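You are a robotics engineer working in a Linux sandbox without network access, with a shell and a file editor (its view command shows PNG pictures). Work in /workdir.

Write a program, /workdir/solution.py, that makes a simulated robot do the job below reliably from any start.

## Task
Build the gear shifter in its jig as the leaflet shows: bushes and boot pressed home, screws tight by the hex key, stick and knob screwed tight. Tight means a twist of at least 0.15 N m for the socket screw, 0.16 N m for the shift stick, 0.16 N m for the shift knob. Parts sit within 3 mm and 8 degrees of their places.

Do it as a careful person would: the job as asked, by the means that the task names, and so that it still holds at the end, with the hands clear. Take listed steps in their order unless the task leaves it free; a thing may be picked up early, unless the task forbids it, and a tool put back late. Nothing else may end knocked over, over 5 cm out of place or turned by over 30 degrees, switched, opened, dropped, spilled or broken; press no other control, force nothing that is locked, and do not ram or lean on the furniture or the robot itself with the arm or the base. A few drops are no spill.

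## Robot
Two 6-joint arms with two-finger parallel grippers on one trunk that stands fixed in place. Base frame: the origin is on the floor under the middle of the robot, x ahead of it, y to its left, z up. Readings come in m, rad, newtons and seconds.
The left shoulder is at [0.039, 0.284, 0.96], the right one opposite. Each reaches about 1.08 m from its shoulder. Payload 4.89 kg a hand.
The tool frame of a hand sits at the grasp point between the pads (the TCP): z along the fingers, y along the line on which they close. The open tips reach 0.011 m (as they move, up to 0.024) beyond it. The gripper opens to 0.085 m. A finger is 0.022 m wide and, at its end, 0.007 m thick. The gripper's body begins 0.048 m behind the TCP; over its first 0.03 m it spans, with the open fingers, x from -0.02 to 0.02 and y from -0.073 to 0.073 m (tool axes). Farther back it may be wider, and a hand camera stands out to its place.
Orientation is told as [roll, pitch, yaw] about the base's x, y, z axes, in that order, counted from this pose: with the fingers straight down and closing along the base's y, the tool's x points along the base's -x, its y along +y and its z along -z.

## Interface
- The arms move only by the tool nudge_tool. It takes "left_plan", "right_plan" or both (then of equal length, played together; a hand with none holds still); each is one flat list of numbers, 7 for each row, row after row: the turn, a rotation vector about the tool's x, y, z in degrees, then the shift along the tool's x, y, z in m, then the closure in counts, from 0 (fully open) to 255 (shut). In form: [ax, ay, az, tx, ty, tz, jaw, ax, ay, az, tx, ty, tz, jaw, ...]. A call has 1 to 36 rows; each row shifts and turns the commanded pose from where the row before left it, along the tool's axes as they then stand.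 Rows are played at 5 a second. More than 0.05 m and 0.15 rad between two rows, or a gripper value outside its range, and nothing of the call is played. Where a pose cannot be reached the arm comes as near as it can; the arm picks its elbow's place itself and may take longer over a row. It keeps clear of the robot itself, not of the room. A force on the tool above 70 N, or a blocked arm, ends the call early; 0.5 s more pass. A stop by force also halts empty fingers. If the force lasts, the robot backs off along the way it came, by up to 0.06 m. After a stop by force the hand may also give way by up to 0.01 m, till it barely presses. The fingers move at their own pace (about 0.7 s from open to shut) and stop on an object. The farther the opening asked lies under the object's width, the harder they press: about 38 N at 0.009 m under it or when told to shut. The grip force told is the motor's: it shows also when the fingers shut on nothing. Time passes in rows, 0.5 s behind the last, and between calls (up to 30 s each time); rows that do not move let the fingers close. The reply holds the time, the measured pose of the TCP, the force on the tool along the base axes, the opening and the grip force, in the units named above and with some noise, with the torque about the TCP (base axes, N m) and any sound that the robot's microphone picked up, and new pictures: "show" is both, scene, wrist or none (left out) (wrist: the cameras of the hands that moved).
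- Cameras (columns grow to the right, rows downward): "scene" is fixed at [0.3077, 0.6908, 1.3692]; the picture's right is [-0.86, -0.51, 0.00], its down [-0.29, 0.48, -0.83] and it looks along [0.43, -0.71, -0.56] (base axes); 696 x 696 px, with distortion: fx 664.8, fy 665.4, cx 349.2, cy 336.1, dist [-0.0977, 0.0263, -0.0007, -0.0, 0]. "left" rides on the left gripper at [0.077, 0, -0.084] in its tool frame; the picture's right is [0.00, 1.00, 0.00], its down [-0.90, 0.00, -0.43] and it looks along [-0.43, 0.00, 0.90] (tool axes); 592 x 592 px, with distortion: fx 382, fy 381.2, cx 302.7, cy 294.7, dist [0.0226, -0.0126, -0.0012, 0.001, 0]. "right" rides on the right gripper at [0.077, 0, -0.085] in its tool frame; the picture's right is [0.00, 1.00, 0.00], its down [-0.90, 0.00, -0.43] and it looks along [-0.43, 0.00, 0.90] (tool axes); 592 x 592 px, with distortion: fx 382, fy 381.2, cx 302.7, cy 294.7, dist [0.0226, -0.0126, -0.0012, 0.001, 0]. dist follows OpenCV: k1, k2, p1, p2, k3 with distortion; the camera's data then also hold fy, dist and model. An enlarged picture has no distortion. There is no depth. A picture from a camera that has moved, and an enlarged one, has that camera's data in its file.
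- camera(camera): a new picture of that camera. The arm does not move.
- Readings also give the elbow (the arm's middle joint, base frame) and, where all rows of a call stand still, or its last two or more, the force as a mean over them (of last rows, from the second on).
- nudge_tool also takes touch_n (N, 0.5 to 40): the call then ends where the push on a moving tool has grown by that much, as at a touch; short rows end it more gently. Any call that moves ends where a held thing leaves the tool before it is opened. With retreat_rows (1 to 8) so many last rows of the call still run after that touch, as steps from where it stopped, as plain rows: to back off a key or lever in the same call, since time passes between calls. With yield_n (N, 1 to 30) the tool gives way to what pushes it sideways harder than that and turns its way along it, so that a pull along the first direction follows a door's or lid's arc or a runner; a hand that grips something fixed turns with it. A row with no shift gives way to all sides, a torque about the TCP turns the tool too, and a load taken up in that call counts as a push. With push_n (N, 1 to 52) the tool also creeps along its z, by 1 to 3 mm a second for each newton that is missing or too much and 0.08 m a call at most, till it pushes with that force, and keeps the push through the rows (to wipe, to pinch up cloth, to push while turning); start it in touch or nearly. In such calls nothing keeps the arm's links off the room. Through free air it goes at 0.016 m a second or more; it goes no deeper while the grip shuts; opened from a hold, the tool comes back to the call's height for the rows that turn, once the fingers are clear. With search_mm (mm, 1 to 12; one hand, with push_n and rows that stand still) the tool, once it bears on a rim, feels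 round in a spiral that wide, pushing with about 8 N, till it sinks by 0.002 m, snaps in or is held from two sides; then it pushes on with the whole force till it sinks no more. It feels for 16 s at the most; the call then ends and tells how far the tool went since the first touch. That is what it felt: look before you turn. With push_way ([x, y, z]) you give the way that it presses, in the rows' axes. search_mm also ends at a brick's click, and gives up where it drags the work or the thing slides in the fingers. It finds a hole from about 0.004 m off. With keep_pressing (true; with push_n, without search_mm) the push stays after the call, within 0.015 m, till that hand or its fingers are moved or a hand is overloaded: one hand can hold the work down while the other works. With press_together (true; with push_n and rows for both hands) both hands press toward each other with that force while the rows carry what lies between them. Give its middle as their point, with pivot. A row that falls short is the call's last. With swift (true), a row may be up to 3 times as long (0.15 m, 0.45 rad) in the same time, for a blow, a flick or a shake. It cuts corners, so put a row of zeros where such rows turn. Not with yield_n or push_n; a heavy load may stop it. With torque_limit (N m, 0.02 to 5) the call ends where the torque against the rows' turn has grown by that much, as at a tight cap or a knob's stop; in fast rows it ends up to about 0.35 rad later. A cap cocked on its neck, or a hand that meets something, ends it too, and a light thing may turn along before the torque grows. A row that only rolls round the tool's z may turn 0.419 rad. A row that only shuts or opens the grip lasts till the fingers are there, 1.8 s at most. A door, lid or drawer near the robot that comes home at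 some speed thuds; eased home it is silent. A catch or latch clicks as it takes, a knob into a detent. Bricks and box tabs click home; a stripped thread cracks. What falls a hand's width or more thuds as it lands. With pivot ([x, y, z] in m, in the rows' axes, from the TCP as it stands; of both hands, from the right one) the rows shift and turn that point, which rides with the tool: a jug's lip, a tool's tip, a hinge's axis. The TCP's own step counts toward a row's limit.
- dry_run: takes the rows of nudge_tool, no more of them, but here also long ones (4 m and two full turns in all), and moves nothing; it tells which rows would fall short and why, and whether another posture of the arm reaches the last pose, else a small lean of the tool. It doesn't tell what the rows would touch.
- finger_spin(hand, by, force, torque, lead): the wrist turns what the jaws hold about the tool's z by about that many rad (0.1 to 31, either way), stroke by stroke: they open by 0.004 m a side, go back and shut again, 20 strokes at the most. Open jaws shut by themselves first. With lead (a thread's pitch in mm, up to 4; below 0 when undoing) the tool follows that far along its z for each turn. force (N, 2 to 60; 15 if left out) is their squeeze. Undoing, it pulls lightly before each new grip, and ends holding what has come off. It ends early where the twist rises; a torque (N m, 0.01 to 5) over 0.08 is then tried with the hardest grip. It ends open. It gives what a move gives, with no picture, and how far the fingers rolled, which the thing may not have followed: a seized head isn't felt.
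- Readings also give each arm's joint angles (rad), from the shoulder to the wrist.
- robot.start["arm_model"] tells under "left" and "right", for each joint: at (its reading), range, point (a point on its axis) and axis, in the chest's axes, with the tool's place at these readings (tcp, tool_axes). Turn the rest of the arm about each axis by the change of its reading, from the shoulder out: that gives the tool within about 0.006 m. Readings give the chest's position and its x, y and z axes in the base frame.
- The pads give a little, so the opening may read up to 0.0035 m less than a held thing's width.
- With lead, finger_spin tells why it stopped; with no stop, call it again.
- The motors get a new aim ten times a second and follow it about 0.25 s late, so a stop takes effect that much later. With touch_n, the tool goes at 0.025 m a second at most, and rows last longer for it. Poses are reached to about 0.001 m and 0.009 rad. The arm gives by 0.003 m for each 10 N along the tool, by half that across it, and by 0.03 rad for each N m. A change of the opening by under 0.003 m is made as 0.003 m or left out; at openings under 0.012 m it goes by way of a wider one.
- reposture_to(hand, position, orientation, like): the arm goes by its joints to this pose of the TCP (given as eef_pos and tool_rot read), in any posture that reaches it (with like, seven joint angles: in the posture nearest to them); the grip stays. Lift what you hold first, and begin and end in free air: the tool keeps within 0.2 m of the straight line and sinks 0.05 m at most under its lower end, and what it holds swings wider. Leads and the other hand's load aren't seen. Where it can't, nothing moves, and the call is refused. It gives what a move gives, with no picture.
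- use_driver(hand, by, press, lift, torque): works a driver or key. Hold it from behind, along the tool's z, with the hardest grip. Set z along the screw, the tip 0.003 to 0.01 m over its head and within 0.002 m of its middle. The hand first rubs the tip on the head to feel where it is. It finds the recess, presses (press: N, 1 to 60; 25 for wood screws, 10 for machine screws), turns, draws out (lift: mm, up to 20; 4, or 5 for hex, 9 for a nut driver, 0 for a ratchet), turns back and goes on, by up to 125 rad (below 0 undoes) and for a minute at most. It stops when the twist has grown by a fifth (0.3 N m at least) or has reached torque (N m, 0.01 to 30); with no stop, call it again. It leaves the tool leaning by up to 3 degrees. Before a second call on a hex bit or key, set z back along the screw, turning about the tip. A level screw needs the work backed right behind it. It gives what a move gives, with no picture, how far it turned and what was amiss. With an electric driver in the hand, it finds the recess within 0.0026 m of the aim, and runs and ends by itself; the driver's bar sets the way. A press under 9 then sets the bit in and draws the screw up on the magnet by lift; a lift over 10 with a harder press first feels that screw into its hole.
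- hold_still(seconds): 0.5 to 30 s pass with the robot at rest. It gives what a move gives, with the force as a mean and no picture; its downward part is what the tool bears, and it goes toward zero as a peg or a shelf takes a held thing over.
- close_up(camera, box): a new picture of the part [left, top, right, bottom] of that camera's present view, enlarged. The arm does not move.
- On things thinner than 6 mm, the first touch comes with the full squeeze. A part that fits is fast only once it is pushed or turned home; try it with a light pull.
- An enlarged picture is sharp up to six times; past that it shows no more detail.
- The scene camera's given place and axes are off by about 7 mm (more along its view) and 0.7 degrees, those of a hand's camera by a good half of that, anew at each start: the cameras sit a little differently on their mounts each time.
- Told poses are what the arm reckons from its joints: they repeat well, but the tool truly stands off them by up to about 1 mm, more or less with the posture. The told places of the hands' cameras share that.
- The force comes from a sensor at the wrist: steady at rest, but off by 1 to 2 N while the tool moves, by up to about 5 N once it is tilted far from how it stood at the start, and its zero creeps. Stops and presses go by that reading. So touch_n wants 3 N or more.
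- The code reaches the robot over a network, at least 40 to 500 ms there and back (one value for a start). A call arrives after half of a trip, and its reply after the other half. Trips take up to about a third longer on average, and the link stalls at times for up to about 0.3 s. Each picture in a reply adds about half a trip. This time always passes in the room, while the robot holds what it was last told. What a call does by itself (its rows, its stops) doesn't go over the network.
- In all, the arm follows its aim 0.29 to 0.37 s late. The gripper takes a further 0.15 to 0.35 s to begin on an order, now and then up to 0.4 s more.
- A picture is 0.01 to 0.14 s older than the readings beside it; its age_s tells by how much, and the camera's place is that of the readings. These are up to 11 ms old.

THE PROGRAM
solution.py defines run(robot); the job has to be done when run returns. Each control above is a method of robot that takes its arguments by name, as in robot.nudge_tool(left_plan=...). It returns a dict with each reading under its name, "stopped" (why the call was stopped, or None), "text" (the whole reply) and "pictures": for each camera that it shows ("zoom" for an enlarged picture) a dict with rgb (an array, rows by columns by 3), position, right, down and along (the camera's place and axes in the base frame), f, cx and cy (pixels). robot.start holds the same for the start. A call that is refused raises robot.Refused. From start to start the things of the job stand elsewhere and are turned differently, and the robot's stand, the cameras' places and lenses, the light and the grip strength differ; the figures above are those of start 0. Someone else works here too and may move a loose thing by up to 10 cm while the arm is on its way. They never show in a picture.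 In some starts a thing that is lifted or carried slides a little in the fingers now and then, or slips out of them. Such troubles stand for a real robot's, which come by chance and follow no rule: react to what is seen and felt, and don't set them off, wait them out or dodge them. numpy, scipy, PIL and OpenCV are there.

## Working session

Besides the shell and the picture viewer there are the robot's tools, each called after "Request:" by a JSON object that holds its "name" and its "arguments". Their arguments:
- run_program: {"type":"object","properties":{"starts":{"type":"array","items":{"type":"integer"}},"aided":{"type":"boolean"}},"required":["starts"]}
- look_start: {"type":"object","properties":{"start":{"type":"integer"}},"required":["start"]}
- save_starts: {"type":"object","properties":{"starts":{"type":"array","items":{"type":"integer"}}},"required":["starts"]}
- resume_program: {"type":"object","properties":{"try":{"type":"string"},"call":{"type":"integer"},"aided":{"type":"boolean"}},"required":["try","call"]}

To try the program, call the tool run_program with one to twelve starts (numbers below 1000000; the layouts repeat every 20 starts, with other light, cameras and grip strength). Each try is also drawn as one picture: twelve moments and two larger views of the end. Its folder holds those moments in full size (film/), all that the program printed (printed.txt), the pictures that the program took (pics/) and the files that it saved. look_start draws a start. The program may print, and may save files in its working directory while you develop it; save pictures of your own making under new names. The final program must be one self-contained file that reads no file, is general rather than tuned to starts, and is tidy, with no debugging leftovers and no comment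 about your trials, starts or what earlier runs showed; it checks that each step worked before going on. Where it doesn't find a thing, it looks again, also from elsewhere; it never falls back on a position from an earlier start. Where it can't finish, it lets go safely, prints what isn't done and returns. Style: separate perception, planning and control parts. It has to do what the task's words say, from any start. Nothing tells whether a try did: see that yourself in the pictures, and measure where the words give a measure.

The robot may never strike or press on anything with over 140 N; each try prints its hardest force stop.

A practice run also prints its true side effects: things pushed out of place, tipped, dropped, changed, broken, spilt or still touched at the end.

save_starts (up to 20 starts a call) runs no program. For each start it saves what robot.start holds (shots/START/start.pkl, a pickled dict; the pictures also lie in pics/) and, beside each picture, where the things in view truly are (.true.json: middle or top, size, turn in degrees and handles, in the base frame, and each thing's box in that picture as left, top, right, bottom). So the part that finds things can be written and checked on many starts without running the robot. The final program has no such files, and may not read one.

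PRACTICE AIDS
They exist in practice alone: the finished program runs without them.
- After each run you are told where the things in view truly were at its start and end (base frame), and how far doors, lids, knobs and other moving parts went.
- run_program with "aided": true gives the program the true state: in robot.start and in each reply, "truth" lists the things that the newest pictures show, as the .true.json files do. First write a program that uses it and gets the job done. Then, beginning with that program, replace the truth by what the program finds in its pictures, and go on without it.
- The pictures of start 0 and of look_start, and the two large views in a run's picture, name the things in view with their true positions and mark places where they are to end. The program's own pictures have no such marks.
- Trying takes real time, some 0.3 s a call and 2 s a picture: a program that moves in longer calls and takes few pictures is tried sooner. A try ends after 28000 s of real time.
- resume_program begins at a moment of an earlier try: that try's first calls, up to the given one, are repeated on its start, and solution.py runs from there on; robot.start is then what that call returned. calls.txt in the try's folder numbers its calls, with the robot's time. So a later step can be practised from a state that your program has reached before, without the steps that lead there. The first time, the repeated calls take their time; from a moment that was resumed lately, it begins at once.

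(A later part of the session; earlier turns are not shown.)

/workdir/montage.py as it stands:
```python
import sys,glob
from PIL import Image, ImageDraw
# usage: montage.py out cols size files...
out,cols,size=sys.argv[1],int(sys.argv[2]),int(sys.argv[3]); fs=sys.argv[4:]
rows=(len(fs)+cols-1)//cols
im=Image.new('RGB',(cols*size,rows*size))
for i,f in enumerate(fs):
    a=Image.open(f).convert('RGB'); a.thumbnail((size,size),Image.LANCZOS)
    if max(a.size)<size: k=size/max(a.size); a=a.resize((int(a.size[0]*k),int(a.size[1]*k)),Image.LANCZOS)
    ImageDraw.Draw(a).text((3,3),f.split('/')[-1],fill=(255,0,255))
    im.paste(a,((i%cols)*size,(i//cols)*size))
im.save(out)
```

Request:
{"name": "run_program", "arguments": {"starts": [0,1,2,3,4,5,6,7,8,9], "aided": true}}

```text
start 0: the program ran to its end; ended at 82 s after 30 calls; force stops 0; side effects: none; picture: runs/006_start0/film.png
truly, at the start (base frame, m): dowel pin middle [0.803, -0.149, 0.767], turned -121.0 degrees; dowel pin middle [0.784, -0.179, 0.767], turned -121.0 degrees; white pivot cup middle [0.655, 0.277, 0.748], turned 120.0 degrees; blue pivot cap middle [0.939, 0.098, 0.747], turned -174.0 degrees; ball lever middle [0.944, -0.183, 0.79], turned 89.0 degrees; brass thrust ring middle [0.68, -0.25, 0.785], turned -121.0 degrees; red collar middle [0.825, 0.266, 0.756], turned 24.0 degrees; retainer plate middle [0.682, 0.116, 0.747], turned 123.0 degrees; yellow mount bush middle [0.753, -0.13, 0.773], turned -121.0 degrees; yellow mount bush middle [0.727, -0.173, 0.773], turned -121.0 degrees; socket screw middle [0.755, -0.219, 0.77], turned -121.0 degrees; socket screw middle [0.736, -0.249, 0.77], turned -121.0 degrees; socket screw middle [0.718, -0.279, 0.77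], turned -121.0 degrees; socket screw middle [0.7, -0.309, 0.77], turned -121.0 degrees; dust boot middle [0.751, 0.366, 0.752], turned -142.0 degrees; shift stick middle [0.816, -0.234, 0.816], turned -121.0 degrees
truly, at the end (base frame, m): dowel pin middle [0.803, -0.149, 0.767], turned -121.0 degrees; dowel pin middle [0.784, -0.179, 0.767], turned -121.0 degrees; white pivot cup middle [0.655, 0.277, 0.748], turned 120.0 degrees; blue pivot cap middle [0.939, 0.098, 0.747], turned -174.0 degrees; ball lever middle [0.944, -0.183, 0.79], turned 89.0 degrees; red collar middle [0.825, 0.266, 0.756], turned 24.0 degrees; retainer plate middle [0.682, 0.116, 0.747], turned 123.0 degrees; yellow mount bush middle [0.753, -0.13, 0.773], turned -121.0 degrees; yellow mount bush middle [0.727, -0.173, 0.773], turned -121.0 degrees; socket screw middle [0.755, -0.219, 0.77], turned -121.0 degrees; socket screw middle [0.736, -0.249, 0.77], turned -121.0 degrees; dust boot middle [0.751, 0.366, 0.752], turned -142.0 degrees; shift stick middle [0.816, -0.234, 0.816], turned -121.0 degrees; shift knob middle [0.783, -0.284, 0.795], turned -121.0 degrees; shifter base middle [0.83, 0.06, 0.765], turned -90.0 degrees; shifter parts rack middle [0.756, -0.232, 0.763], turned -121.0 degrees

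start 1: the program ran to its end; ended at 77 s after 30 calls; force stops 0; side effects: none; picture: runs/006_start1/film.png
truly, at the start (base frame, m): dowel pin middle [0.72, -0.216, 0.767], turned -65.0 degrees; dowel pin middle [0.735, -0.248, 0.767], turned -65.0 degrees; white pivot cup middle [0.703, -0.099, 0.748], turned -24.0 degrees; blue pivot cap middle [0.78, 0.171, 0.747], turned -8.0 degrees; ball lever middle [0.858, -0.123, 0.79], turned 41.0 degrees; brass thrust ring middle [0.737, -0.374, 0.785], turned -65.0 degrees; red collar middle [0.947, 0.044, 0.756], turned -36.0 degrees; retainer plate middle [0.848, 0.4, 0.747], turned 70.0 degrees; yellow mount bush middle [0.677, -0.248, 0.773], turned -65.0 degrees; yellow mount bush middle [0.699, -0.293, 0.773], turned -65.0 degrees; socket screw middle [0.753, -0.295, 0.77], turned -65.0 degrees; socket screw middle [0.768, -0.327, 0.77], turned -65.0 degrees; socket screw middle [0.783, -0.358, 0.77], turned -65.0 degrees; socket screw middle [0.798, -0.39, 0.77], turned -65.0 degrees; dust boot middle [0.747, 0.377, 0.752], turned 73.0 degrees; shift stick middle [0.798, -0.251, 0.816], turned -65.0 degrees
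truly, at the end (base frame, m): dowel pin middle [0.72, -0.216, 0.767], turned -65.0 degrees; dowel pin middle [0.735, -0.248, 0.767], turned -65.0 degrees; white pivot cup middle [0.703, -0.099, 0.748], turned -24.0 degrees; blue pivot cap middle [0.78, 0.171, 0.747], turned -8.0 degrees; ball lever middle [0.858, -0.123, 0.79], turned 41.0 degrees; brass thrust ring middle [0.737, -0.374, 0.785], turned -65.0 degrees; red collar middle [0.947, 0.044, 0.756], turned -36.0 degrees; retainer plate middle [0.848, 0.4, 0.747], turned 70.0 degrees; yellow mount bush middle [0.677, -0.248, 0.773], turned -65.0 degrees; yellow mount bush middle [0.699, -0.293, 0.773], turned -65.0 degrees; socket screw middle [0.753, -0.295, 0.77], turned -65.0 degrees; socket screw middle [0.768, -0.327, 0.77], turned -65.0 degrees; socket screw middle [0.783, -0.358, 0.77], turned -65.0 degrees; socket screw middle [0.798, -0.39, 0.77], turned -65.0 degrees; dust boot middle [0.747, 0.377, 0.752], turned 73.0 degrees; shift stick middle [0.798, -0.251, 0.816], turned -65.0 degrees

start 2: the program ran to its end; ended at 77 s after 30 calls; force stops 0; side effects: none; picture: runs/006_start2/film.png
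truly, at the start (base frame, m): dowel pin middle [0.836, -0.218, 0.767], turned -112.0 degrees; dowel pin middle [0.824, -0.25, 0.767], turned -112.0 degrees; white pivot cup middle [0.707, -0.042, 0.748], turned -115.0 degrees; blue pivot cap middle [0.908, 0.409, 0.747], turned -139.0 degrees; ball lever middle [0.738, -0.136, 0.79], turned -92.0 degrees; brass thrust ring middle [0.733, -0.338, 0.785], turned -112.0 degrees; red collar middle [0.837, 0.257, 0.756], turned -104.0 degrees; retainer plate middle [0.684, 0.052, 0.747], turned -130.0 degrees; yellow mount bush middle [0.784, -0.208, 0.773], turned -112.0 degrees; yellow mount bush middle [0.766, -0.254, 0.773], turned -112.0 degrees; socket screw middle [0.801, -0.295, 0.77], turned -112.0 degrees; socket screw middle [0.789, -0.328, 0.77], turned -112.0 degrees; socket screw middle [0.776, -0.36, 0.77], turned -112.0 degrees; socket screw middle [0.763, -0.393, 0.77], turned -112.0 degrees; dust boot middle [0.743, 0.223, 0.752], turned -53.0 degrees; shift stick middle [0.865, -0.299, 0.816], turned -112.0 degrees
truly, at the end (base frame, m): dowel pin middle [0.824, -0.25, 0.767], turned -112.0 degrees; white pivot cup middle [0.707, -0.042, 0.748], turned -115.0 degrees; blue pivot cap middle [0.908, 0.409, 0.747], turned -139.0 degrees; ball lever middle [0.738, -0.136, 0.79], turned -92.0 degrees; brass thrust ring middle [0.733, -0.338, 0.785], turned -112.0 degrees; red collar middle [0.837, 0.257, 0.756], turned -104.0 degrees; retainer plate middle [0.684, 0.052, 0.747], turned -130.0 degrees; yellow mount bush middle [0.784, -0.208, 0.773], turned -112.0 degrees; yellow mount bush middle [0.766, -0.254, 0.773], turned -112.0 degrees; socket screw middle [0.801, -0.295, 0.77], turned -112.0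 degrees; socket screw middle [0.789, -0.328, 0.77], turned -112.0 degrees; socket screw middle [0.776, -0.36, 0.77], turned -112.0 degrees; socket screw middle [0.763, -0.393, 0.77], turned -112.0 degrees; dust boot middle [0.743, 0.223, 0.752], turned -53.0 degrees; shift stick middle [0.865, -0.299, 0.816], turned -112.0 degrees; shift knob middle [0.841, -0.354, 0.795], turned -112.0 degrees

start 3: the program ran to its end; ended at 81 s after 30 calls; force stops 0; side effects: none; picture: runs/006_start3/film.png
truly, at the start (base frame, m): dowel pin middle [0.86, -0.185, 0.767], turned -121.0 degrees; dowel pin middle [0.842, -0.215, 0.767], turned -121.0 degrees; white pivot cup middle [0.7, 0.232, 0.748], turned -2.0 degrees; blue pivot cap middle [0.769, 0.097, 0.747], turned -164.0 degrees; ball lever middle [1.006, 0.01, 0.79], turned -98.0 degrees; brass thrust ring middle [0.738, -0.287, 0.785], turned -121.0 degrees; red collar middle [0.862, 0.177, 0.756], turned -85.0 degrees; retainer plate middle [0.964, 0.162, 0.747], turned 172.0 degrees; yellow mount bush middle [0.81, -0.167, 0.773], turned -121.0 degrees; yellow mount bush middle [0.785, -0.21, 0.773], turned -121.0 degrees; socket screw middle [0.813, -0.256, 0.77], turned -121.0 degrees; socket screw middle [0.795, -0.286, 0.77], turned -121.0 degrees; socket screw middle [0.777, -0.316, 0.77], turned -121.0 degrees; socket screw middle [0.759, -0.346, 0.77], turned -121.0 degrees; dust boot middle [0.85, 0.324, 0.752], turned 4.0 degrees; shift stick middle [0.875, -0.27, 0.816], turned -121.0 degrees
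truly, at the end (base frame, m): dowel pin middle [0.86, -0.185, 0.767], turned -121.0 degrees; dowel pin middle [0.842, -0.215, 0.767], turned -121.0 degrees; white pivot cup middle [0.7, 0.232, 0.748], turned -2.0 degrees; blue pivot cap middle [0.769, 0.097, 0.747], turned -164.0 degrees; ball lever middle [1.006, 0.01, 0.79], turned -98.0 degrees; brass thrust ring middle [0.738, -0.287, 0.785], turned -121.0 degrees; red collar middle [0.862, 0.177, 0.756], turned -85.0 degrees; retainer plate middle [0.964, 0.162, 0.747], turned 172.0 degrees; yellow mount bush middle [0.81, -0.167, 0.773], turned -121.0 degrees; yellow mount bush middle [0.785, -0.21, 0.773], turned -121.0 degrees; socket screw middle [0.813, -0.256, 0.77], turned -121.0 degrees; socket screw middle [0.795, -0.286, 0.77], turned -121.0 degrees; socket screw middle [0.777, -0.316, 0.77], turned -121.0 degrees; socket screw middle [0.759, -0.346, 0.77], turned -121.0 degrees; dust boot middle [0.85, 0.324, 0.752], turned 4.0 degrees; shift stick middle [0.875, -0.27, 0.816], turned -121.0 degrees

start 4: the program ran to its end; ended at 79 s after 30 calls; force stops 0; side effects: none; picture: runs/006_start4/film.png
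truly, at the start (base frame, m): dowel pin middle [0.823, -0.189, 0.767], turned -100.0 degrees; dowel pin middle [0.816, -0.223, 0.767], turned -100.0 degrees; white pivot cup middle [0.873, 0.336, 0.748], turned 36.0 degrees; blue pivot cap middle [0.76, 0.381, 0.747], turned -1.0 degrees; ball lever middle [0.965, -0.303, 0.79], turned 113.0 degrees; brass thrust ring middle [0.745, -0.327, 0.785], turned -100.0 degrees; red collar middle [0.761, -0.092, 0.756], turned 24.0 degrees; retainer plate middle [0.807, 0.178, 0.747], turned 42.0 degrees; yellow mount bush middle [0.77, -0.189, 0.773], turned -100.0 degrees; yellow mount bush middle [0.761, -0.239, 0.773], turned -100.0 degrees; socket screw middle [0.804, -0.272, 0.77], turned -100.0 degrees; socket screw middle [0.797, -0.306, 0.77], turned -100.0 degrees; socket screw middle [0.791, -0.341, 0.77], turned -100.0 degrees; socket screw middle [0.785, -0.375, 0.77], turned -100.0 degrees; dust boot middle [0.71, 0.188, 0.752], turned 62.0 degrees; shift stick middle [0.866, -0.263, 0.816], turned -100.0 degrees
truly, at the end (base frame, m): dowel pin middle [0.823, -0.189, 0.767], turned -100.0 degrees; dowel pin middle [0.816, -0.223, 0.767], turned -100.0 degrees; white pivot cup middle [0.873, 0.336, 0.748], turned 36.0 degrees; blue pivot cap middle [0.76, 0.381, 0.747], turned -1.0 degrees; ball lever middle [0.965, -0.303, 0.79], turned 113.0 degrees; brass thrust ring middle [0.745, -0.327, 0.785], turned -100.0 degrees; red collar middle [0.761, -0.092, 0.756], turned 24.0 degrees; retainer plate middle [0.807, 0.178, 0.747], turned 42.0 degrees; yellow mount bush middle [0.77, -0.189, 0.773], turned -100.0 degrees; yellow mount bush middle [0.761, -0.239, 0.773], turned -100.0 degrees; socket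 screw middle [0.804, -0.272, 0.77], turned -100.0 degrees; socket screw middle [0.797, -0.306, 0.77], turned -100.0 degrees; socket screw middle [0.791, -0.341, 0.77], turned -100.0 degrees; socket screw middle [0.785, -0.375, 0.77], turned -100.0 degrees; dust boot middle [0.71, 0.188, 0.752], turned 62.0 degrees; shift stick middle [0.866, -0.263, 0.816], turned -100.0 degrees

start 5: the program ran to its end; ended at 76 s after 30 calls; force stops 0; side effects: none; picture: runs/006_start5/film.png
truly, at the start (base frame, m): dowel pin middle [0.723, -0.14, 0.767], turned -76.0 degrees; dowel pin middle [0.732, -0.174, 0.767], turned -76.0 degrees; white pivot cup middle [0.704, 0.119, 0.748], turned -114.0 degrees; blue pivot cap middle [0.803, 0.399, 0.747], turned 24.0 degrees; ball lever middle [0.923, -0.147, 0.79], turned 59.0 degrees; brass thrust ring middle [0.71, -0.298, 0.785], turned -76.0 degrees; red collar middle [0.668, 0.015, 0.756], turned -173.0 degrees; retainer plate middle [0.917, 0.334, 0.747], turned -60.0 degrees; yellow mount bush middle [0.676, -0.162, 0.773], turned -76.0 degrees; yellow mount bush middle [0.688, -0.211, 0.773], turned -76.0 degrees; socket screw middle [0.741, -0.223, 0.77], turned -76.0 degrees; socket screw middle [0.749, -0.257, 0.77], turned -76.0 degrees; socket screw middle [0.758, -0.291, 0.77], turned -76.0 degrees; socket screw middle [0.767, -0.325, 0.77], turned -76.0 degrees; dust boot middle [0.663, 0.282, 0.752], turned -88.0 degrees; shift stick middle [0.794, -0.189, 0.816], turned -76.0 degrees
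truly, at the end (base frame, m): dowel pin middle [0.723, -0.14, 0.767], turned -76.0 degrees; dowel pin middle [0.732, -0.174, 0.767], turned -76.0 degrees; white pivot cup middle [0.704, 0.119, 0.748], turned -114.0 degrees; blue pivot cap middle [0.803, 0.399, 0.747], turned 24.0 degrees; ball lever middle [0.923, -0.147, 0.79], turned 59.0 degrees; brass thrust ring middle [0.71, -0.298, 0.785], turned -76.0 degrees; red collar middle [0.668, 0.015, 0.756], turned -173.0 degrees; retainer plate middle [0.917, 0.334, 0.747], turned -60.0 degrees; yellow mount bush middle [0.676, -0.162, 0.773], turned -76.0 degrees; yellow mount bush middle [0.688, -0.211, 0.773], turned -76.0 degrees; socket screw middle [0.741, -0.223, 0.77], turned -76.0 degrees; socket screw middle [0.749, -0.257, 0.77], turned -76.0 degrees; socket screw middle [0.758, -0.291, 0.77], turned -76.0 degrees; socket screw middle [0.767, -0.325, 0.77], turned -76.0 degrees; dust boot middle [0.663, 0.282, 0.752], turned -88.0 degrees; shift stick middle [0.794, -0.189, 0.816], turned -76.0 degrees

start 6: the program ran to its end; ended at 75 s after 30 calls; force stops 0; side effects: none; picture: runs/006_start6/film.png
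truly, at the start (base frame, m): dowel pin middle [0.823, -0.161, 0.767], turned -111.0 degrees; dowel pin middle [0.811, -0.193, 0.767], turned -111.0 degrees; white pivot cup middle [0.802, 0.158, 0.748], turned -158.0 degrees; blue pivot cap middle [0.77, -0.053, 0.747], turned -57.0 degrees; ball lever middle [0.673, -0.019, 0.79], turned 129.0 degrees; brass thrust ring middle [0.721, -0.282, 0.785], turned -111.0 degrees; red collar middle [0.845, 0.435, 0.756], turned 159.0 degrees; retainer plate middle [0.783, 0.287, 0.747], turned 128.0 degrees; yellow mount bush middle [0.771, -0.151, 0.773], turned -111.0 degrees; yellow mount bush middle [0.753, -0.198, 0.773], turned -111.0 degrees; socket screw middle [0.789, -0.239, 0.77], turned -111.0 degrees; socket screw middle [0.777, -0.271, 0.77], turned -111.0 degrees; socket screw middle [0.765, -0.304, 0.77], turned -111.0 degrees; socket screw middle [0.752, -0.337, 0.77], turned -111.0 degrees; dust boot middle [0.978, 0.018, 0.752], turned 98.0 degrees; shift stick middle [0.853, -0.241, 0.816], turned -111.0 degrees
truly, at the end (base frame, m): dowel pin middle [0.823, -0.161, 0.767], turned -111.0 degrees; dowel pin middle [0.811, -0.193, 0.767], turned -111.0 degrees; white pivot cup middle [0.802, 0.158, 0.748], turned -158.0 degrees; blue pivot cap middle [0.77, -0.053, 0.747], turned -57.0 degrees; ball lever middle [0.673, -0.019, 0.79], turned 129.0 degrees; brass thrust ring middle [0.721, -0.282, 0.785], turned -111.0 degrees; red collar middle [0.845, 0.435, 0.756], turned 159.0 degrees; retainer plate middle [0.783, 0.287, 0.747], turned 128.0 degrees; yellow mount bush middle [0.771, -0.151, 0.773], turned -111.0 degrees; yellow mount bush middle [0.753, -0.198, 0.773], turned -111.0 degrees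; socket screw middle [0.789, -0.239, 0.77], turned -111.0 degrees; socket screw middle [0.777, -0.271, 0.77], turned -111.0 degrees; socket screw middle [0.765, -0.304, 0.77], turned -111.0 degrees; socket screw middle [0.752, -0.337, 0.77], turned -111.0 degrees; dust boot middle [0.978, 0.018, 0.752], turned 98.0 degrees; shift stick middle [0.853, -0.241, 0.816], turned -111.0 degrees

start 7: the program ran to its end; ended at 86 s after 30 calls; force stops 0; side effects: none; picture: runs/006_start7/film.png
truly, at the start (base frame, m): dowel pin middle [0.819, -0.112, 0.767], turned -105.0 degrees; dowel pin middle [0.81, -0.146, 0.767], turned -105.0 degrees; white pivot cup middle [0.772, 0.35, 0.748], turned -65.0 degrees; blue pivot cap middle [0.844, 0.4, 0.747], turned 58.0 degrees; ball lever middle [0.823, -0.405, 0.79], turned 11.0 degrees; brass thrust ring middle [0.729, -0.243, 0.785], turned -105.0 degrees; red collar middle [0.725, 0.229, 0.756], turned 75.0 degrees; retainer plate middle [0.904, 0.279, 0.747], turned 28.0 degrees; yellow mount bush middle [0.766, -0.108, 0.773], turned -105.0 degrees; yellow mount bush middle [0.753, -0.157, 0.773], turned -105.0 degrees; socket screw middle [0.793, -0.193, 0.77], turned -105.0 degrees; socket screw middle [0.784, -0.227, 0.77], turned -105.0 degrees; socket screw middle [0.774, -0.261, 0.77], turned -105.0 degrees; socket screw middle [0.765, -0.295, 0.77], turned -105.0 degrees; dust boot middle [0.927, 0.173, 0.752], turned -94.0 degrees; shift stick middle [0.856, -0.19, 0.816], turned -105.0 degrees
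truly, at the end (base frame, m): dowel pin middle [0.819, -0.112, 0.767], turned -105.0 degrees; dowel pin middle [0.81, -0.146, 0.767], turned -105.0 degrees; white pivot cup middle [0.772, 0.35, 0.748], turned -65.0 degrees; blue pivot cap middle [0.844, 0.4, 0.747], turned 58.0 degrees; ball lever middle [0.823, -0.405, 0.79], turned 11.0 degrees; brass thrust ring middle [0.729, -0.243, 0.785], turned -105.0 degrees; red collar middle [0.725, 0.229, 0.756], turned 75.0 degrees; retainer plate middle [0.904, 0.279, 0.747], turned 28.0 degrees; yellow mount bush middle [0.766, -0.108, 0.773], turned -105.0 degrees; yellow mount bush middle [0.753, -0.157, 0.773], turned -105.0 degrees; socket screw middle [0.793, -0.193, 0.77], turned -105.0 degrees; socket screw middle [0.784, -0.227, 0.77], turned -105.0 degrees; socket screw middle [0.774, -0.261, 0.77], turned -105.0 degrees; socket screw middle [0.765, -0.295, 0.77], turned -105.0 degrees; dust boot middle [0.927, 0.173, 0.752], turned -94.0 degrees; shift stick middle [0.856, -0.19, 0.816], turned -105.0 degrees

start 8: the program ran to its end; ended at 78 s after 30 calls; force stops 0; side effects: none; picture: runs/006_start8/film.png
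truly, at the start (base frame, m): dowel pin middle [0.851, -0.223, 0.767], turned -75.0 degrees; dowel pin middle [0.86, -0.256, 0.767], turned -75.0 degrees; white pivot cup middle [0.942, 0.113, 0.748], turned -150.0 degrees; blue pivot cap middle [0.852, 0.264, 0.747], turned -142.0 degrees; ball lever middle [0.693, -0.187, 0.79], turned -167.0 degrees; brass thrust ring middle [0.84, -0.381, 0.785], turned -75.0 degrees; red collar middle [0.819, 0.41, 0.756], turned -150.0 degrees; retainer plate middle [0.774, 0.14, 0.747], turned -77.0 degrees; yellow mount bush middle [0.803, -0.246, 0.773], turned -75.0 degrees; yellow mount bush middle [0.816, -0.294, 0.773], turned -75.0 degrees; socket screw middle [0.869, -0.306, 0.77], turned -75.0 degrees; socket screw middle [0.878, -0.34, 0.77], turned -75.0 degrees; socket screw middle [0.887, -0.373, 0.77], turned -75.0 degrees; socket screw middle [0.896, -0.407, 0.77], turned -75.0 degrees; dust boot middle [0.742, 0.23, 0.752], turned -2.0 degrees; shift stick middle [0.922, -0.271, 0.816], turned -75.0 degrees
truly, at the end (base frame, m): dowel pin middle [0.851, -0.223, 0.767], turned -75.0 degrees; dowel pin middle [0.86, -0.256, 0.767], turned -75.0 degrees; white pivot cup middle [0.942, 0.113, 0.748], turned -150.0 degrees; blue pivot cap middle [0.852, 0.264, 0.747], turned -142.0 degrees; ball lever middle [0.693, -0.187, 0.79], turned -167.0 degrees; brass thrust ring middle [0.84, -0.381, 0.785], turned -75.0 degrees; red collar middle [0.819, 0.41, 0.756], turned -150.0 degrees; retainer plate middle [0.774, 0.14, 0.747], turned -77.0 degrees; yellow mount bush middle [0.803, -0.246, 0.773], turned -75.0 degrees; yellow mount bush middle [0.816, -0.294, 0.773], turned -75.0 degrees; socket screw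 middle [0.869, -0.306, 0.77], turned -75.0 degrees; socket screw middle [0.878, -0.34, 0.77], turned -75.0 degrees; socket screw middle [0.887, -0.373, 0.77], turned -75.0 degrees; socket screw middle [0.896, -0.407, 0.77], turned -75.0 degrees; dust boot middle [0.742, 0.23, 0.752], turned -2.0 degrees; shift stick middle [0.922, -0.271, 0.816], turned -75.0 degrees

start 9: the program ran to its end; ended at 85 s after 30 calls; force stops 0; side effects: none; picture: runs/006_start9/film.png
truly, at the start (base frame, m): dowel pin middle [0.84, -0.26, 0.767], turned -68.0 degrees; dowel pin middle [0.853, -0.293, 0.767], turned -68.0 degrees; white pivot cup middle [0.706, -0.063, 0.748], turned 60.0 degrees; blue pivot cap middle [0.869, 0.126, 0.747], turned 0.0 degrees; ball lever middle [0.934, 0.04, 0.79], turned 154.0 degrees; brass thrust ring middle [0.848, -0.419, 0.785], turned -68.0 degrees; red collar middle [0.77, 0.137, 0.756], turned 74.0 degrees; retainer plate middle [0.704, 0.25, 0.747], turned -79.0 degrees; yellow mount bush middle [0.796, -0.289, 0.773], turned -68.0 degrees; yellow mount bush middle [0.814, -0.335, 0.773], turned -68.0 degrees; socket screw middle [0.868, -0.341, 0.77], turned -68.0 degrees; socket screw middle [0.881, -0.373, 0.77], turned -68.0 degrees; socket screw middle [0.894, -0.406, 0.77], turned -68.0 degrees; socket screw middle [0.907, -0.438, 0.77], turned -68.0 degrees; dust boot middle [0.707, 0.033, 0.752], turned -47.0 degrees; shift stick middle [0.916, -0.3, 0.816], turned -68.0 degrees
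truly, at the end (base frame, m): dowel pin middle [0.84, -0.26, 0.767], turned -68.0 degrees; dowel pin middle [0.853, -0.293, 0.767], turned -68.0 degrees; white pivot cup middle [0.706, -0.063, 0.748], turned 60.0 degrees; blue pivot cap middle [0.869, 0.126, 0.747], turned 0.0 degrees; ball lever middle [0.934, 0.04, 0.79], turned 154.0 degrees; brass thrust ring middle [0.848, -0.419, 0.785], turned -68.0 degrees; red collar middle [0.77, 0.137, 0.756], turned 74.0 degrees; retainer plate middle [0.704, 0.25, 0.747], turned -79.0 degrees; yellow mount bush middle [0.796, -0.289, 0.773], turned -68.0 degrees; yellow mount bush middle [0.814, -0.335, 0.773], turned -68.0 degrees; socket screw middle [0.868, -0.341, 0.77], turned -68.0 degrees; socket screw middle [0.881, -0.373, 0.77], turned -68.0 degrees; socket screw middle [0.894, -0.406, 0.77], turned -68.0 degrees; socket screw middle [0.907, -0.438, 0.77], turned -68.0 degrees; dust boot middle [0.707, 0.033, 0.752], turned -47.0 degrees; shift stick middle [0.916, -0.3, 0.816], turned -68.0 degrees
```

```bash
cd /workdir; for s in 0 1 2 3 4 5 6 7 8 9; do echo "== $s"; grep -v '^  ' runs/006_start$s/log.txt | tr '\n' ';'; echo; done; sed -n 1,60p runs/006_start0/log.txt | cut -c1-260 | grep '^  ' | head -34; tail -5 runs/006_start0/calls.txt | cut -c1-200
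```

```text
== 0
jig 0.74 [0.82 0.07 0.76];holder 0.74 [ 0.76 -0.23  0.76];collar 0.81 [0.82 0.27 0.76];cap 0.86 [0.93 0.1  0.75];cup 0.52 [0.69 0.12 0.75];boot 0.67 [0.75 0.37 0.75];plate 0.81 [0.68 0.13 0.75];lever 0.37 [ 0.94 -0.18  0.79];calib left (-2.4 -2.2 3.2 | -0.8 -0.5 0.0) jig (830.3 60.7 778.5 | 0.1 -0.0 89.7);calib right (-0.2 0.0 -1.1 | 0.1 -0.1 0.0) jig (829.0 60.7 782.3 | -0.0 -0.0 89.8);== saved calib at call 30 cpu 12;
== 1
jig 0.74 [0.83 0.01 0.76];holder 0.78 [ 0.77 -0.3   0.76];collar 0.81 [0.95 0.04 0.76];cap 0.84 [0.79 0.17 0.75];cup 0.8 [ 0.71 -0.1   0.75];boot 0.6 [0.75 0.38 0.75];plate 0.74 [0.85 0.41 0.75];lever 0.46 [ 0.86 -0.12  0.79];calib left (-6.9 -1.6 0.8 | 0.4 0.2 0.3) jig (830.8 9.3 782.6 | -0.0 0.0 90.1);calib right (3.9 -1.3 -0.5 | 0.2 -0.2 -0.2) jig (830.6 11.0 782.0 | -0.0 -0.0 89.8);== saved calib at call 30 cpu 11;
== 2
jig 0.77 [ 0.83 -0.04  0.76];holder 0.77 [ 0.81 -0.3   0.76];collar 0.82 [0.83 0.25 0.76];cap 0.84 [0.91 0.41 0.75];cup 0.82 [ 0.71 -0.04  0.75];boot 0.62 [0.74 0.22 0.75];plate 0.19 [ 0.77 -0.15  0.75];lever 0.42 [0.73 0.22 0.75];calib left (0.5 -0.4 0.2 | -0.0 0.1 0.3) jig (830.5 -40.4 781.9 | 0.0 0.0 90.0);calib right (-0.9 -1.9 -2.9 | 0.3 -0.0 -0.1) jig (829.7 -39.4 781.4 | 0.1 0.0 89.9);== saved calib at call 30 cpu 12;
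== 3
jig 0.77 [0.89 0.01 0.76];holder 0.76 [ 0.81 -0.28  0.76];collar 0.85 [0.86 0.17 0.76];cap 0.87 [0.78 0.1  0.75];cup 0.84 [0.7  0.23 0.75];boot 0.63 [0.85 0.32 0.75];plate 0.72 [0.96 0.15 0.75];lever 0.38 [1.   0.   0.79];calib left (1.4 0.5 1.7 | -0.1 0.4 0.0) jig (880.7 9.4 781.5 | 0.0 -0.0 -90.2);calib right (-3.3 -1.4 -3.1 | 0.3 -0.1 0.4) jig (881.7 9.1 783.0 | -0.0 0.0 -90.3);== saved calib at call 30 cpu 11;
== 4
jig 0.77 [0.89 0.01 0.76];holder 0.26 [ 0.78 -0.26  0.76];collar 0.83 [ 0.76 -0.09  0.76];cap 0.83 [0.76 0.38 0.75];cup 0.78 [0.87 0.34 0.75];boot 0.62 [0.72 0.18 0.75];plate 0.75 [0.81 0.18 0.75];lever 0.42 [ 0.87 -0.17  0.75];calib left (-0.4 -1.1 -2.7 | -0.2 0.2 -0.1) jig (879.4 11.0 781.7 | -0.0 0.1 -89.9);calib right (-3.0 -2.4 -0.7 | 0.2 0.2 -0.1) jig (879.2 9.1 781.9 | -0.0 0.1 -90.2);== saved calib at call 30 cpu 13;
== 5
jig 0.73 [0.83 0.06 0.76];holder 0.77 [ 0.75 -0.23  0.76];collar 0.86 [0.67 0.01 0.76];cap 0.86 [0.8  0.39 0.75];cup 0.8 [0.7  0.12 0.75];boot 0.67 [0.66 0.28 0.75];plate 0.75 [0.91 0.33 0.75];lever 0.47 [ 0.92 -0.15  0.79];calib left (4.6 -2.3 4.4 | -0.4 -0.2 0.0) jig (830.4 60.0 776.4 | -0.0 0.1 90.0);calib right (2.3 1.4 0.4 | -0.0 0.4 -0.3) jig (828.8 61.4 780.5 | 0.0 -0.1 90.1);== saved calib at call 30 cpu 11;
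== 6
jig 0.75 [0.88 0.01 0.76];holder 0.71 [ 0.79 -0.26  0.76];collar 0.8 [0.84 0.43 0.76];cap 0.73 [ 0.77 -0.05  0.75];cup 0.73 [0.8  0.16 0.75];boot 0.69 [0.98 0.01 0.75];plate 0.81 [0.78 0.28 0.75];lever 0.33 [0.88 0.42 0.75];calib left (-0.1 0.4 4.9 | 0.2 0.4 0.2) jig (880.0 10.4 782.1 | 0.0 -0.0 -89.8);calib right (-1.6 1.3 3.3 | -0.1 -0.0 -0.3) jig (878.2 10.0 781.3 | -0.0 0.0 -89.9);== saved calib at call 30 cpu 11;
== 7
jig 0.74 [0.83 0.06 0.76];holder 0.69 [ 0.8  -0.21  0.76];collar 0.87 [0.73 0.23 0.76];cap 0.84 [0.84 0.4  0.75];cup 0.74 [0.77 0.35 0.75];boot 0.61 [0.93 0.17 0.75];plate 0.74 [0.91 0.28 0.75];lever 0.34 [1.06 0.2  0.75];calib left (-1.5 -0.3 1.8 | 0.3 0.1 0.1) jig (829.3 59.4 783.5 | 0.0 -0.0 -90.0);calib right (2.3 -0.8 -1.4 | -0.5 0.2 -0.1) jig (830.4 58.4 780.0 | 0.0 -0.0 -89.7);== saved calib at call 30 cpu 11;
== 8
jig 0.74 [ 0.83 -0.04  0.76];holder 0.74 [ 0.88 -0.32  0.76];collar 0.85 [0.82 0.41 0.76];cap 0.83 [0.86 0.27 0.75];cup 0.77 [0.95 0.12 0.75];boot 0.64 [0.75 0.23 0.75];plate 0.79 [0.78 0.14 0.75];lever 0.4 [ 0.69 -0.19  0.79];calib left (-2.6 -2.2 -0.7 | 0.4 0.0 -0.0) jig (829.9 -40.8 784.9 | -0.0 0.0 90.7);calib right (-1.7 -0.9 0.9 | -0.4 -0.0 0.1) jig (831.2 -39.9 781.0 | -0.0 -0.0 89.5);== saved calib at call 30 cpu 12;
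== 9
jig 0.71 [ 0.83 -0.04  0.76];holder 0.74 [ 0.88 -0.35  0.76];collar 0.88 [0.77 0.13 0.76];cap 0.87 [0.86 0.13 0.75];cup 0.8 [ 0.7  -0.06  0.75];boot 0.69 [0.7  0.03 0.75];plate 0.87 [0.7  0.25 0.75];lever 0.33 [ 0.98 -0.35  0.75];calib left (-3.1 -0.1 10.5 | -0.0 1.0 -0.2) jig (831.1 -39.3 780.1 | 0.0 0.0 -88.8);calib right (-0.0 -3.3 1.1 | -0.6 0.1 -0.3) jig (830.0 -39.4 779.1 | 0.0 0.0 -89.7);== saved calib at call 30 cpu 12;
  #1 t3.2 R 12r j0  -> [ 771.1 -380.4 1138.7] [ 0.  -5.9  0.1] F[-0.4  0.3  0.6] T[-0.04 -0.05  0.01] o85.1 g0 right joints allow a turn about the tool's z of: [3.142, -2.793]
  #2 camera right
  #3 t6.4 L 10r j0  -> [ 769.3   99.2 1139.6] [ 0.1 -5.7  0.1] F[-0.7 -0.3  0. ] T[ 0.05 -0.08  0.01] o85.1 g0 left joints allow a turn about the tool's z of: [3.316, -2.793]
  #4 camera left
  #5 t9.4 L 9r j0  -> [ 770.6  360.1 1139.3] [ 0.1 -6.2  0. ] F[ 0.1 -0.2  0.4] T[0.03 0.03 0.01] o85.1 g0 left joints allow a turn about the tool's z of: [2.793, -3.142]
  #6 camera left
  #7 t12.8 R 11r j0  -> [ 771.  -120.4 1140.6] [-0.1 -5.9  0.1] F[0.5 0.1 0. ] T[0.01 0.03 0.01] o85.1 g0 right joints allow a turn about the tool's z of: [2.793, -3.142]
  #8 camera right
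  #9 t25.4 R 17r j0  -> [ 419.1 -458.8 1079.9] [ 0.1  0.1 -0.1] F[-0.3  0.2  1. ] T[-0.02 -0.06  0.02] o85.1 g0 right joints allow a turn about the tool's z of: [3.491, -2.443]
  #10 t32.3 L 30r j0  -> [807.3  81.8 891.1] [  0.3  -0.1 134.4] F[-0.1  0.1  0.5] T[-0.02 -0.01  0.02] o85.1 g0 left joints allow a turn about the tool's z of: [5.585, -0.349]
  #11 close_up left
  #12 t36.9 L 17r j0  -> [801.4  27.8 882.1] [  0.  -36.   59.5] F[-2.2  0.6  1.6] T[-0.17 -0.19 -0.19] o85.1 g0 left joints allow a turn about the tool's z of: [4.538, -1.396]
  #13 close_up left
  #14 t40.9 L 14r j0  -> [845.8  70.3 889.6] [-0.2  0.1  9.2] F[-0.3 -0.3  0.2] T[ 0.05 -0.04  0.01] o85.1 g0 left joints allow a turn about the tool's z of: [3.491, -2.618]
  #15 close_up left
  #16 t44.9 L 14r j0  -> [790.1  96.5 881.9] [  0.3 -36.  -40.4] F[-1.1 -2.   0.7] T[ 0.29 -0.05  0.25] o85.1 g0 left joints allow a turn about the tool's z of: [2.443, -3.491]
  #17 close_up left
  #18 t48.9 L 14r j0  -> [844.8 107.7 881.7] [  -0.3  -36.1 -115.7] F[ 1.1 -1.8 -1.3] T[ 0.11  0.19 -0.14] o85.1 g0 left joints allow a turn about the tool's z of: [0.873, -5.061]
  #19 close_up left
    fit jig 0.70 (829.0 56.0 777.3 | -0.1 0.7 90.1) moved [-0.83  0.02 -4.74]
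    fit jig 0.46 (825.4 59.7 780.2 | 1.1 0.5 90.1) moved [ 1.13  2.43 -1.77]
    fit jig 0.72 (827.6 64.5 776.6 | 0.1 -0.4 90.1) moved [ 1.76 -0.37 -5.41]
    fit jig 0.48 (830.0 67.1 780.8 | 1.1 -0.7 90.4) moved [ 0.74 -1.87 -1.17]
    fit jig 0.42 (835.3 62.0 780.3 | -0.2 -0.5 89.5) moved [-0.86 -1.84 -1.69]
  #20 t56.5 L 24r j0  -> [ 419.4  458.4 1081.3] [0.1 0.1 0.2] F[ 0.  -0.4  0.1] T[0.06 0.02 0.01] o85.1 g0 left joints allow a turn about the tool's z of: [2.443, -3.491]
  #21 t63.5 R 31r j0  -> [795.7  82.  876.5] [  0.3  11.8 148.2] F[0.  0.5 0.5] T[-0.05 -0.03 -0.01] o85.1 g0 right joints allow a turn about the tool's z of: [5.061, -0.873]
  #22 close_up right
  #23 t67.7 R 15r j0  -> [838.   15.4 879.3] [ -0.3 -36.   98.8] F[ 0.8 -0.3 -2.5] T[0.23 0.14 0.06] o85.1 g0 right joints allow a turn about the tool's z of: [4.538, -1.396]
  #24 close_up right
  #25 t72.2 R 16r j0  -> [829.9  59.7 888.5] [  0.1 -12.   23.5] F[ 0.6 -0.1 -0.4] T[0.05 0.06 0.03] o85.1 g0 right joints allow a turn about the tool's z of: [2.967, -2.967]
  #26 close_up right
  #27 t76.0 R 13r j0  -> [791.1  80.8 879.2] [ -0.1 -36.1 -26.2] F[ 1.8  0.  -0.5] T[ 0.06  0.14 -0.05] o85.1 g0 right joints allow a turn about the tool's z of: [2.094, -4.014]
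  #28 close_up right
  #29 t81.2 R 20r j0  -> [816.9  43.3 885.9] [  -0.4    0.  -126.9] F[-0.2  0.5  0.3] T[-0.07 -0.05 -0.01] o85.1 g0 right joints allow a turn about the tool's z of: [0.349, -5.585]
26 72.4 s close_up
27 76.0 s nudge_tool
28 76.2 s close_up
29 81.2 s nudge_tool
30 81.4 s close_up
```

```bash
cd /workdir && ls runs/006_start0/pics | grep png | tr '\n' ' '; python3 montage.py view/a.png 3 592 $(ls runs/006_start0/ov/*.jpg | head -5) runs/006_start0/pics/004_left.png
```

```text
000_left.png 000_right.png 000_scene.png 002_right.png 005_left.png 007_left.png 010_right.png 015_zoom.png 017_zoom.png 020_zoom.png 022_zoom.png 025_zoom.png 030_zoom.png 032_zoom.png 035_zoom.png 037_zoom.png 040_zoom.png Traceback (most recent call last):
  File "/workdir/montage.py", line 8, in <module>
    a=Image.open(f).convert('RGB'); a.thumbnail((size,size),Image.LANCZOS)
      ~~~~~~~~~~^^^
    fp = builtins.open(filename, "rb")
FileNotFoundError: [Errno 2] No such file or directory: 'runs/006_start0/pics/004_left.png'
```

View /workdir/view/a.png

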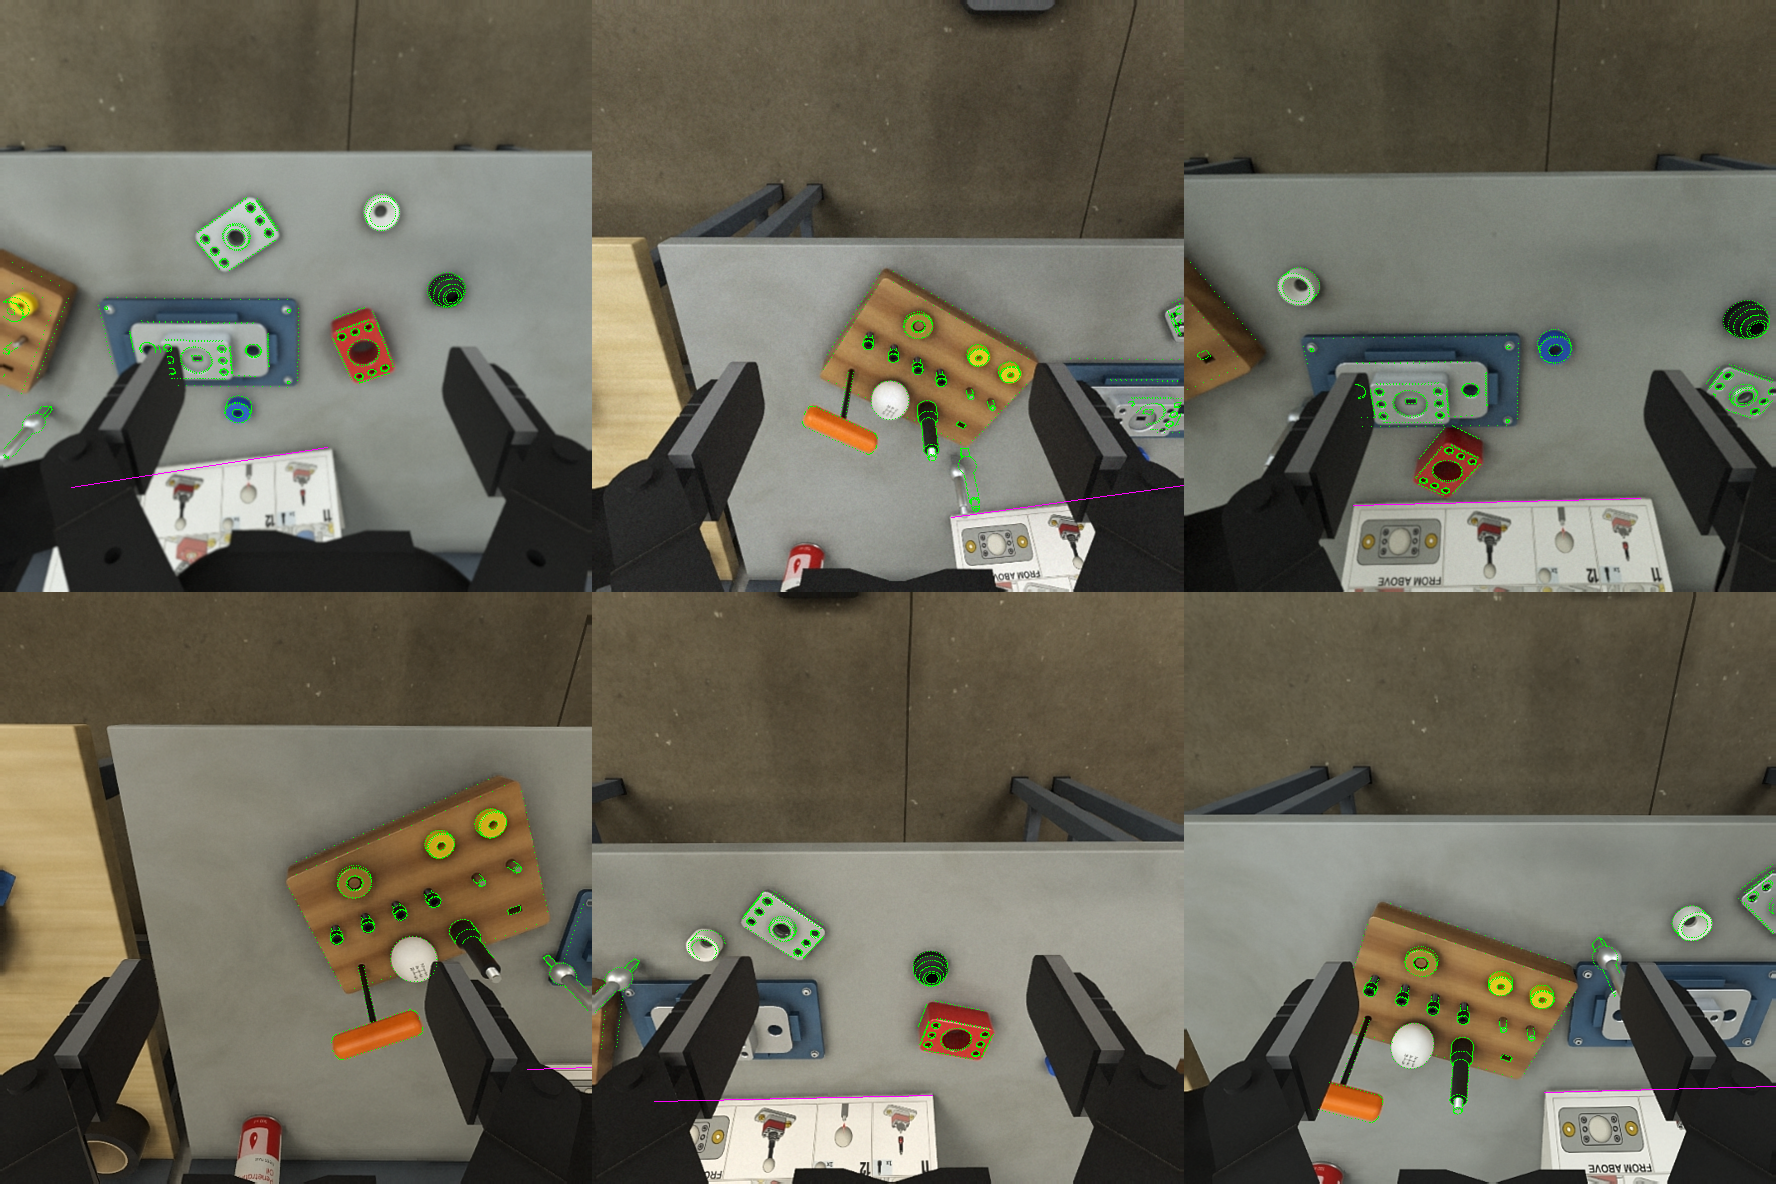

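```bash
cd /workdir && python3 montage.py view/a.png 3 592 $(ls runs/006_start0/ov/*.jpg | head -5) runs/006_start0/pics/005_left.png
```

```text
(no output)
```

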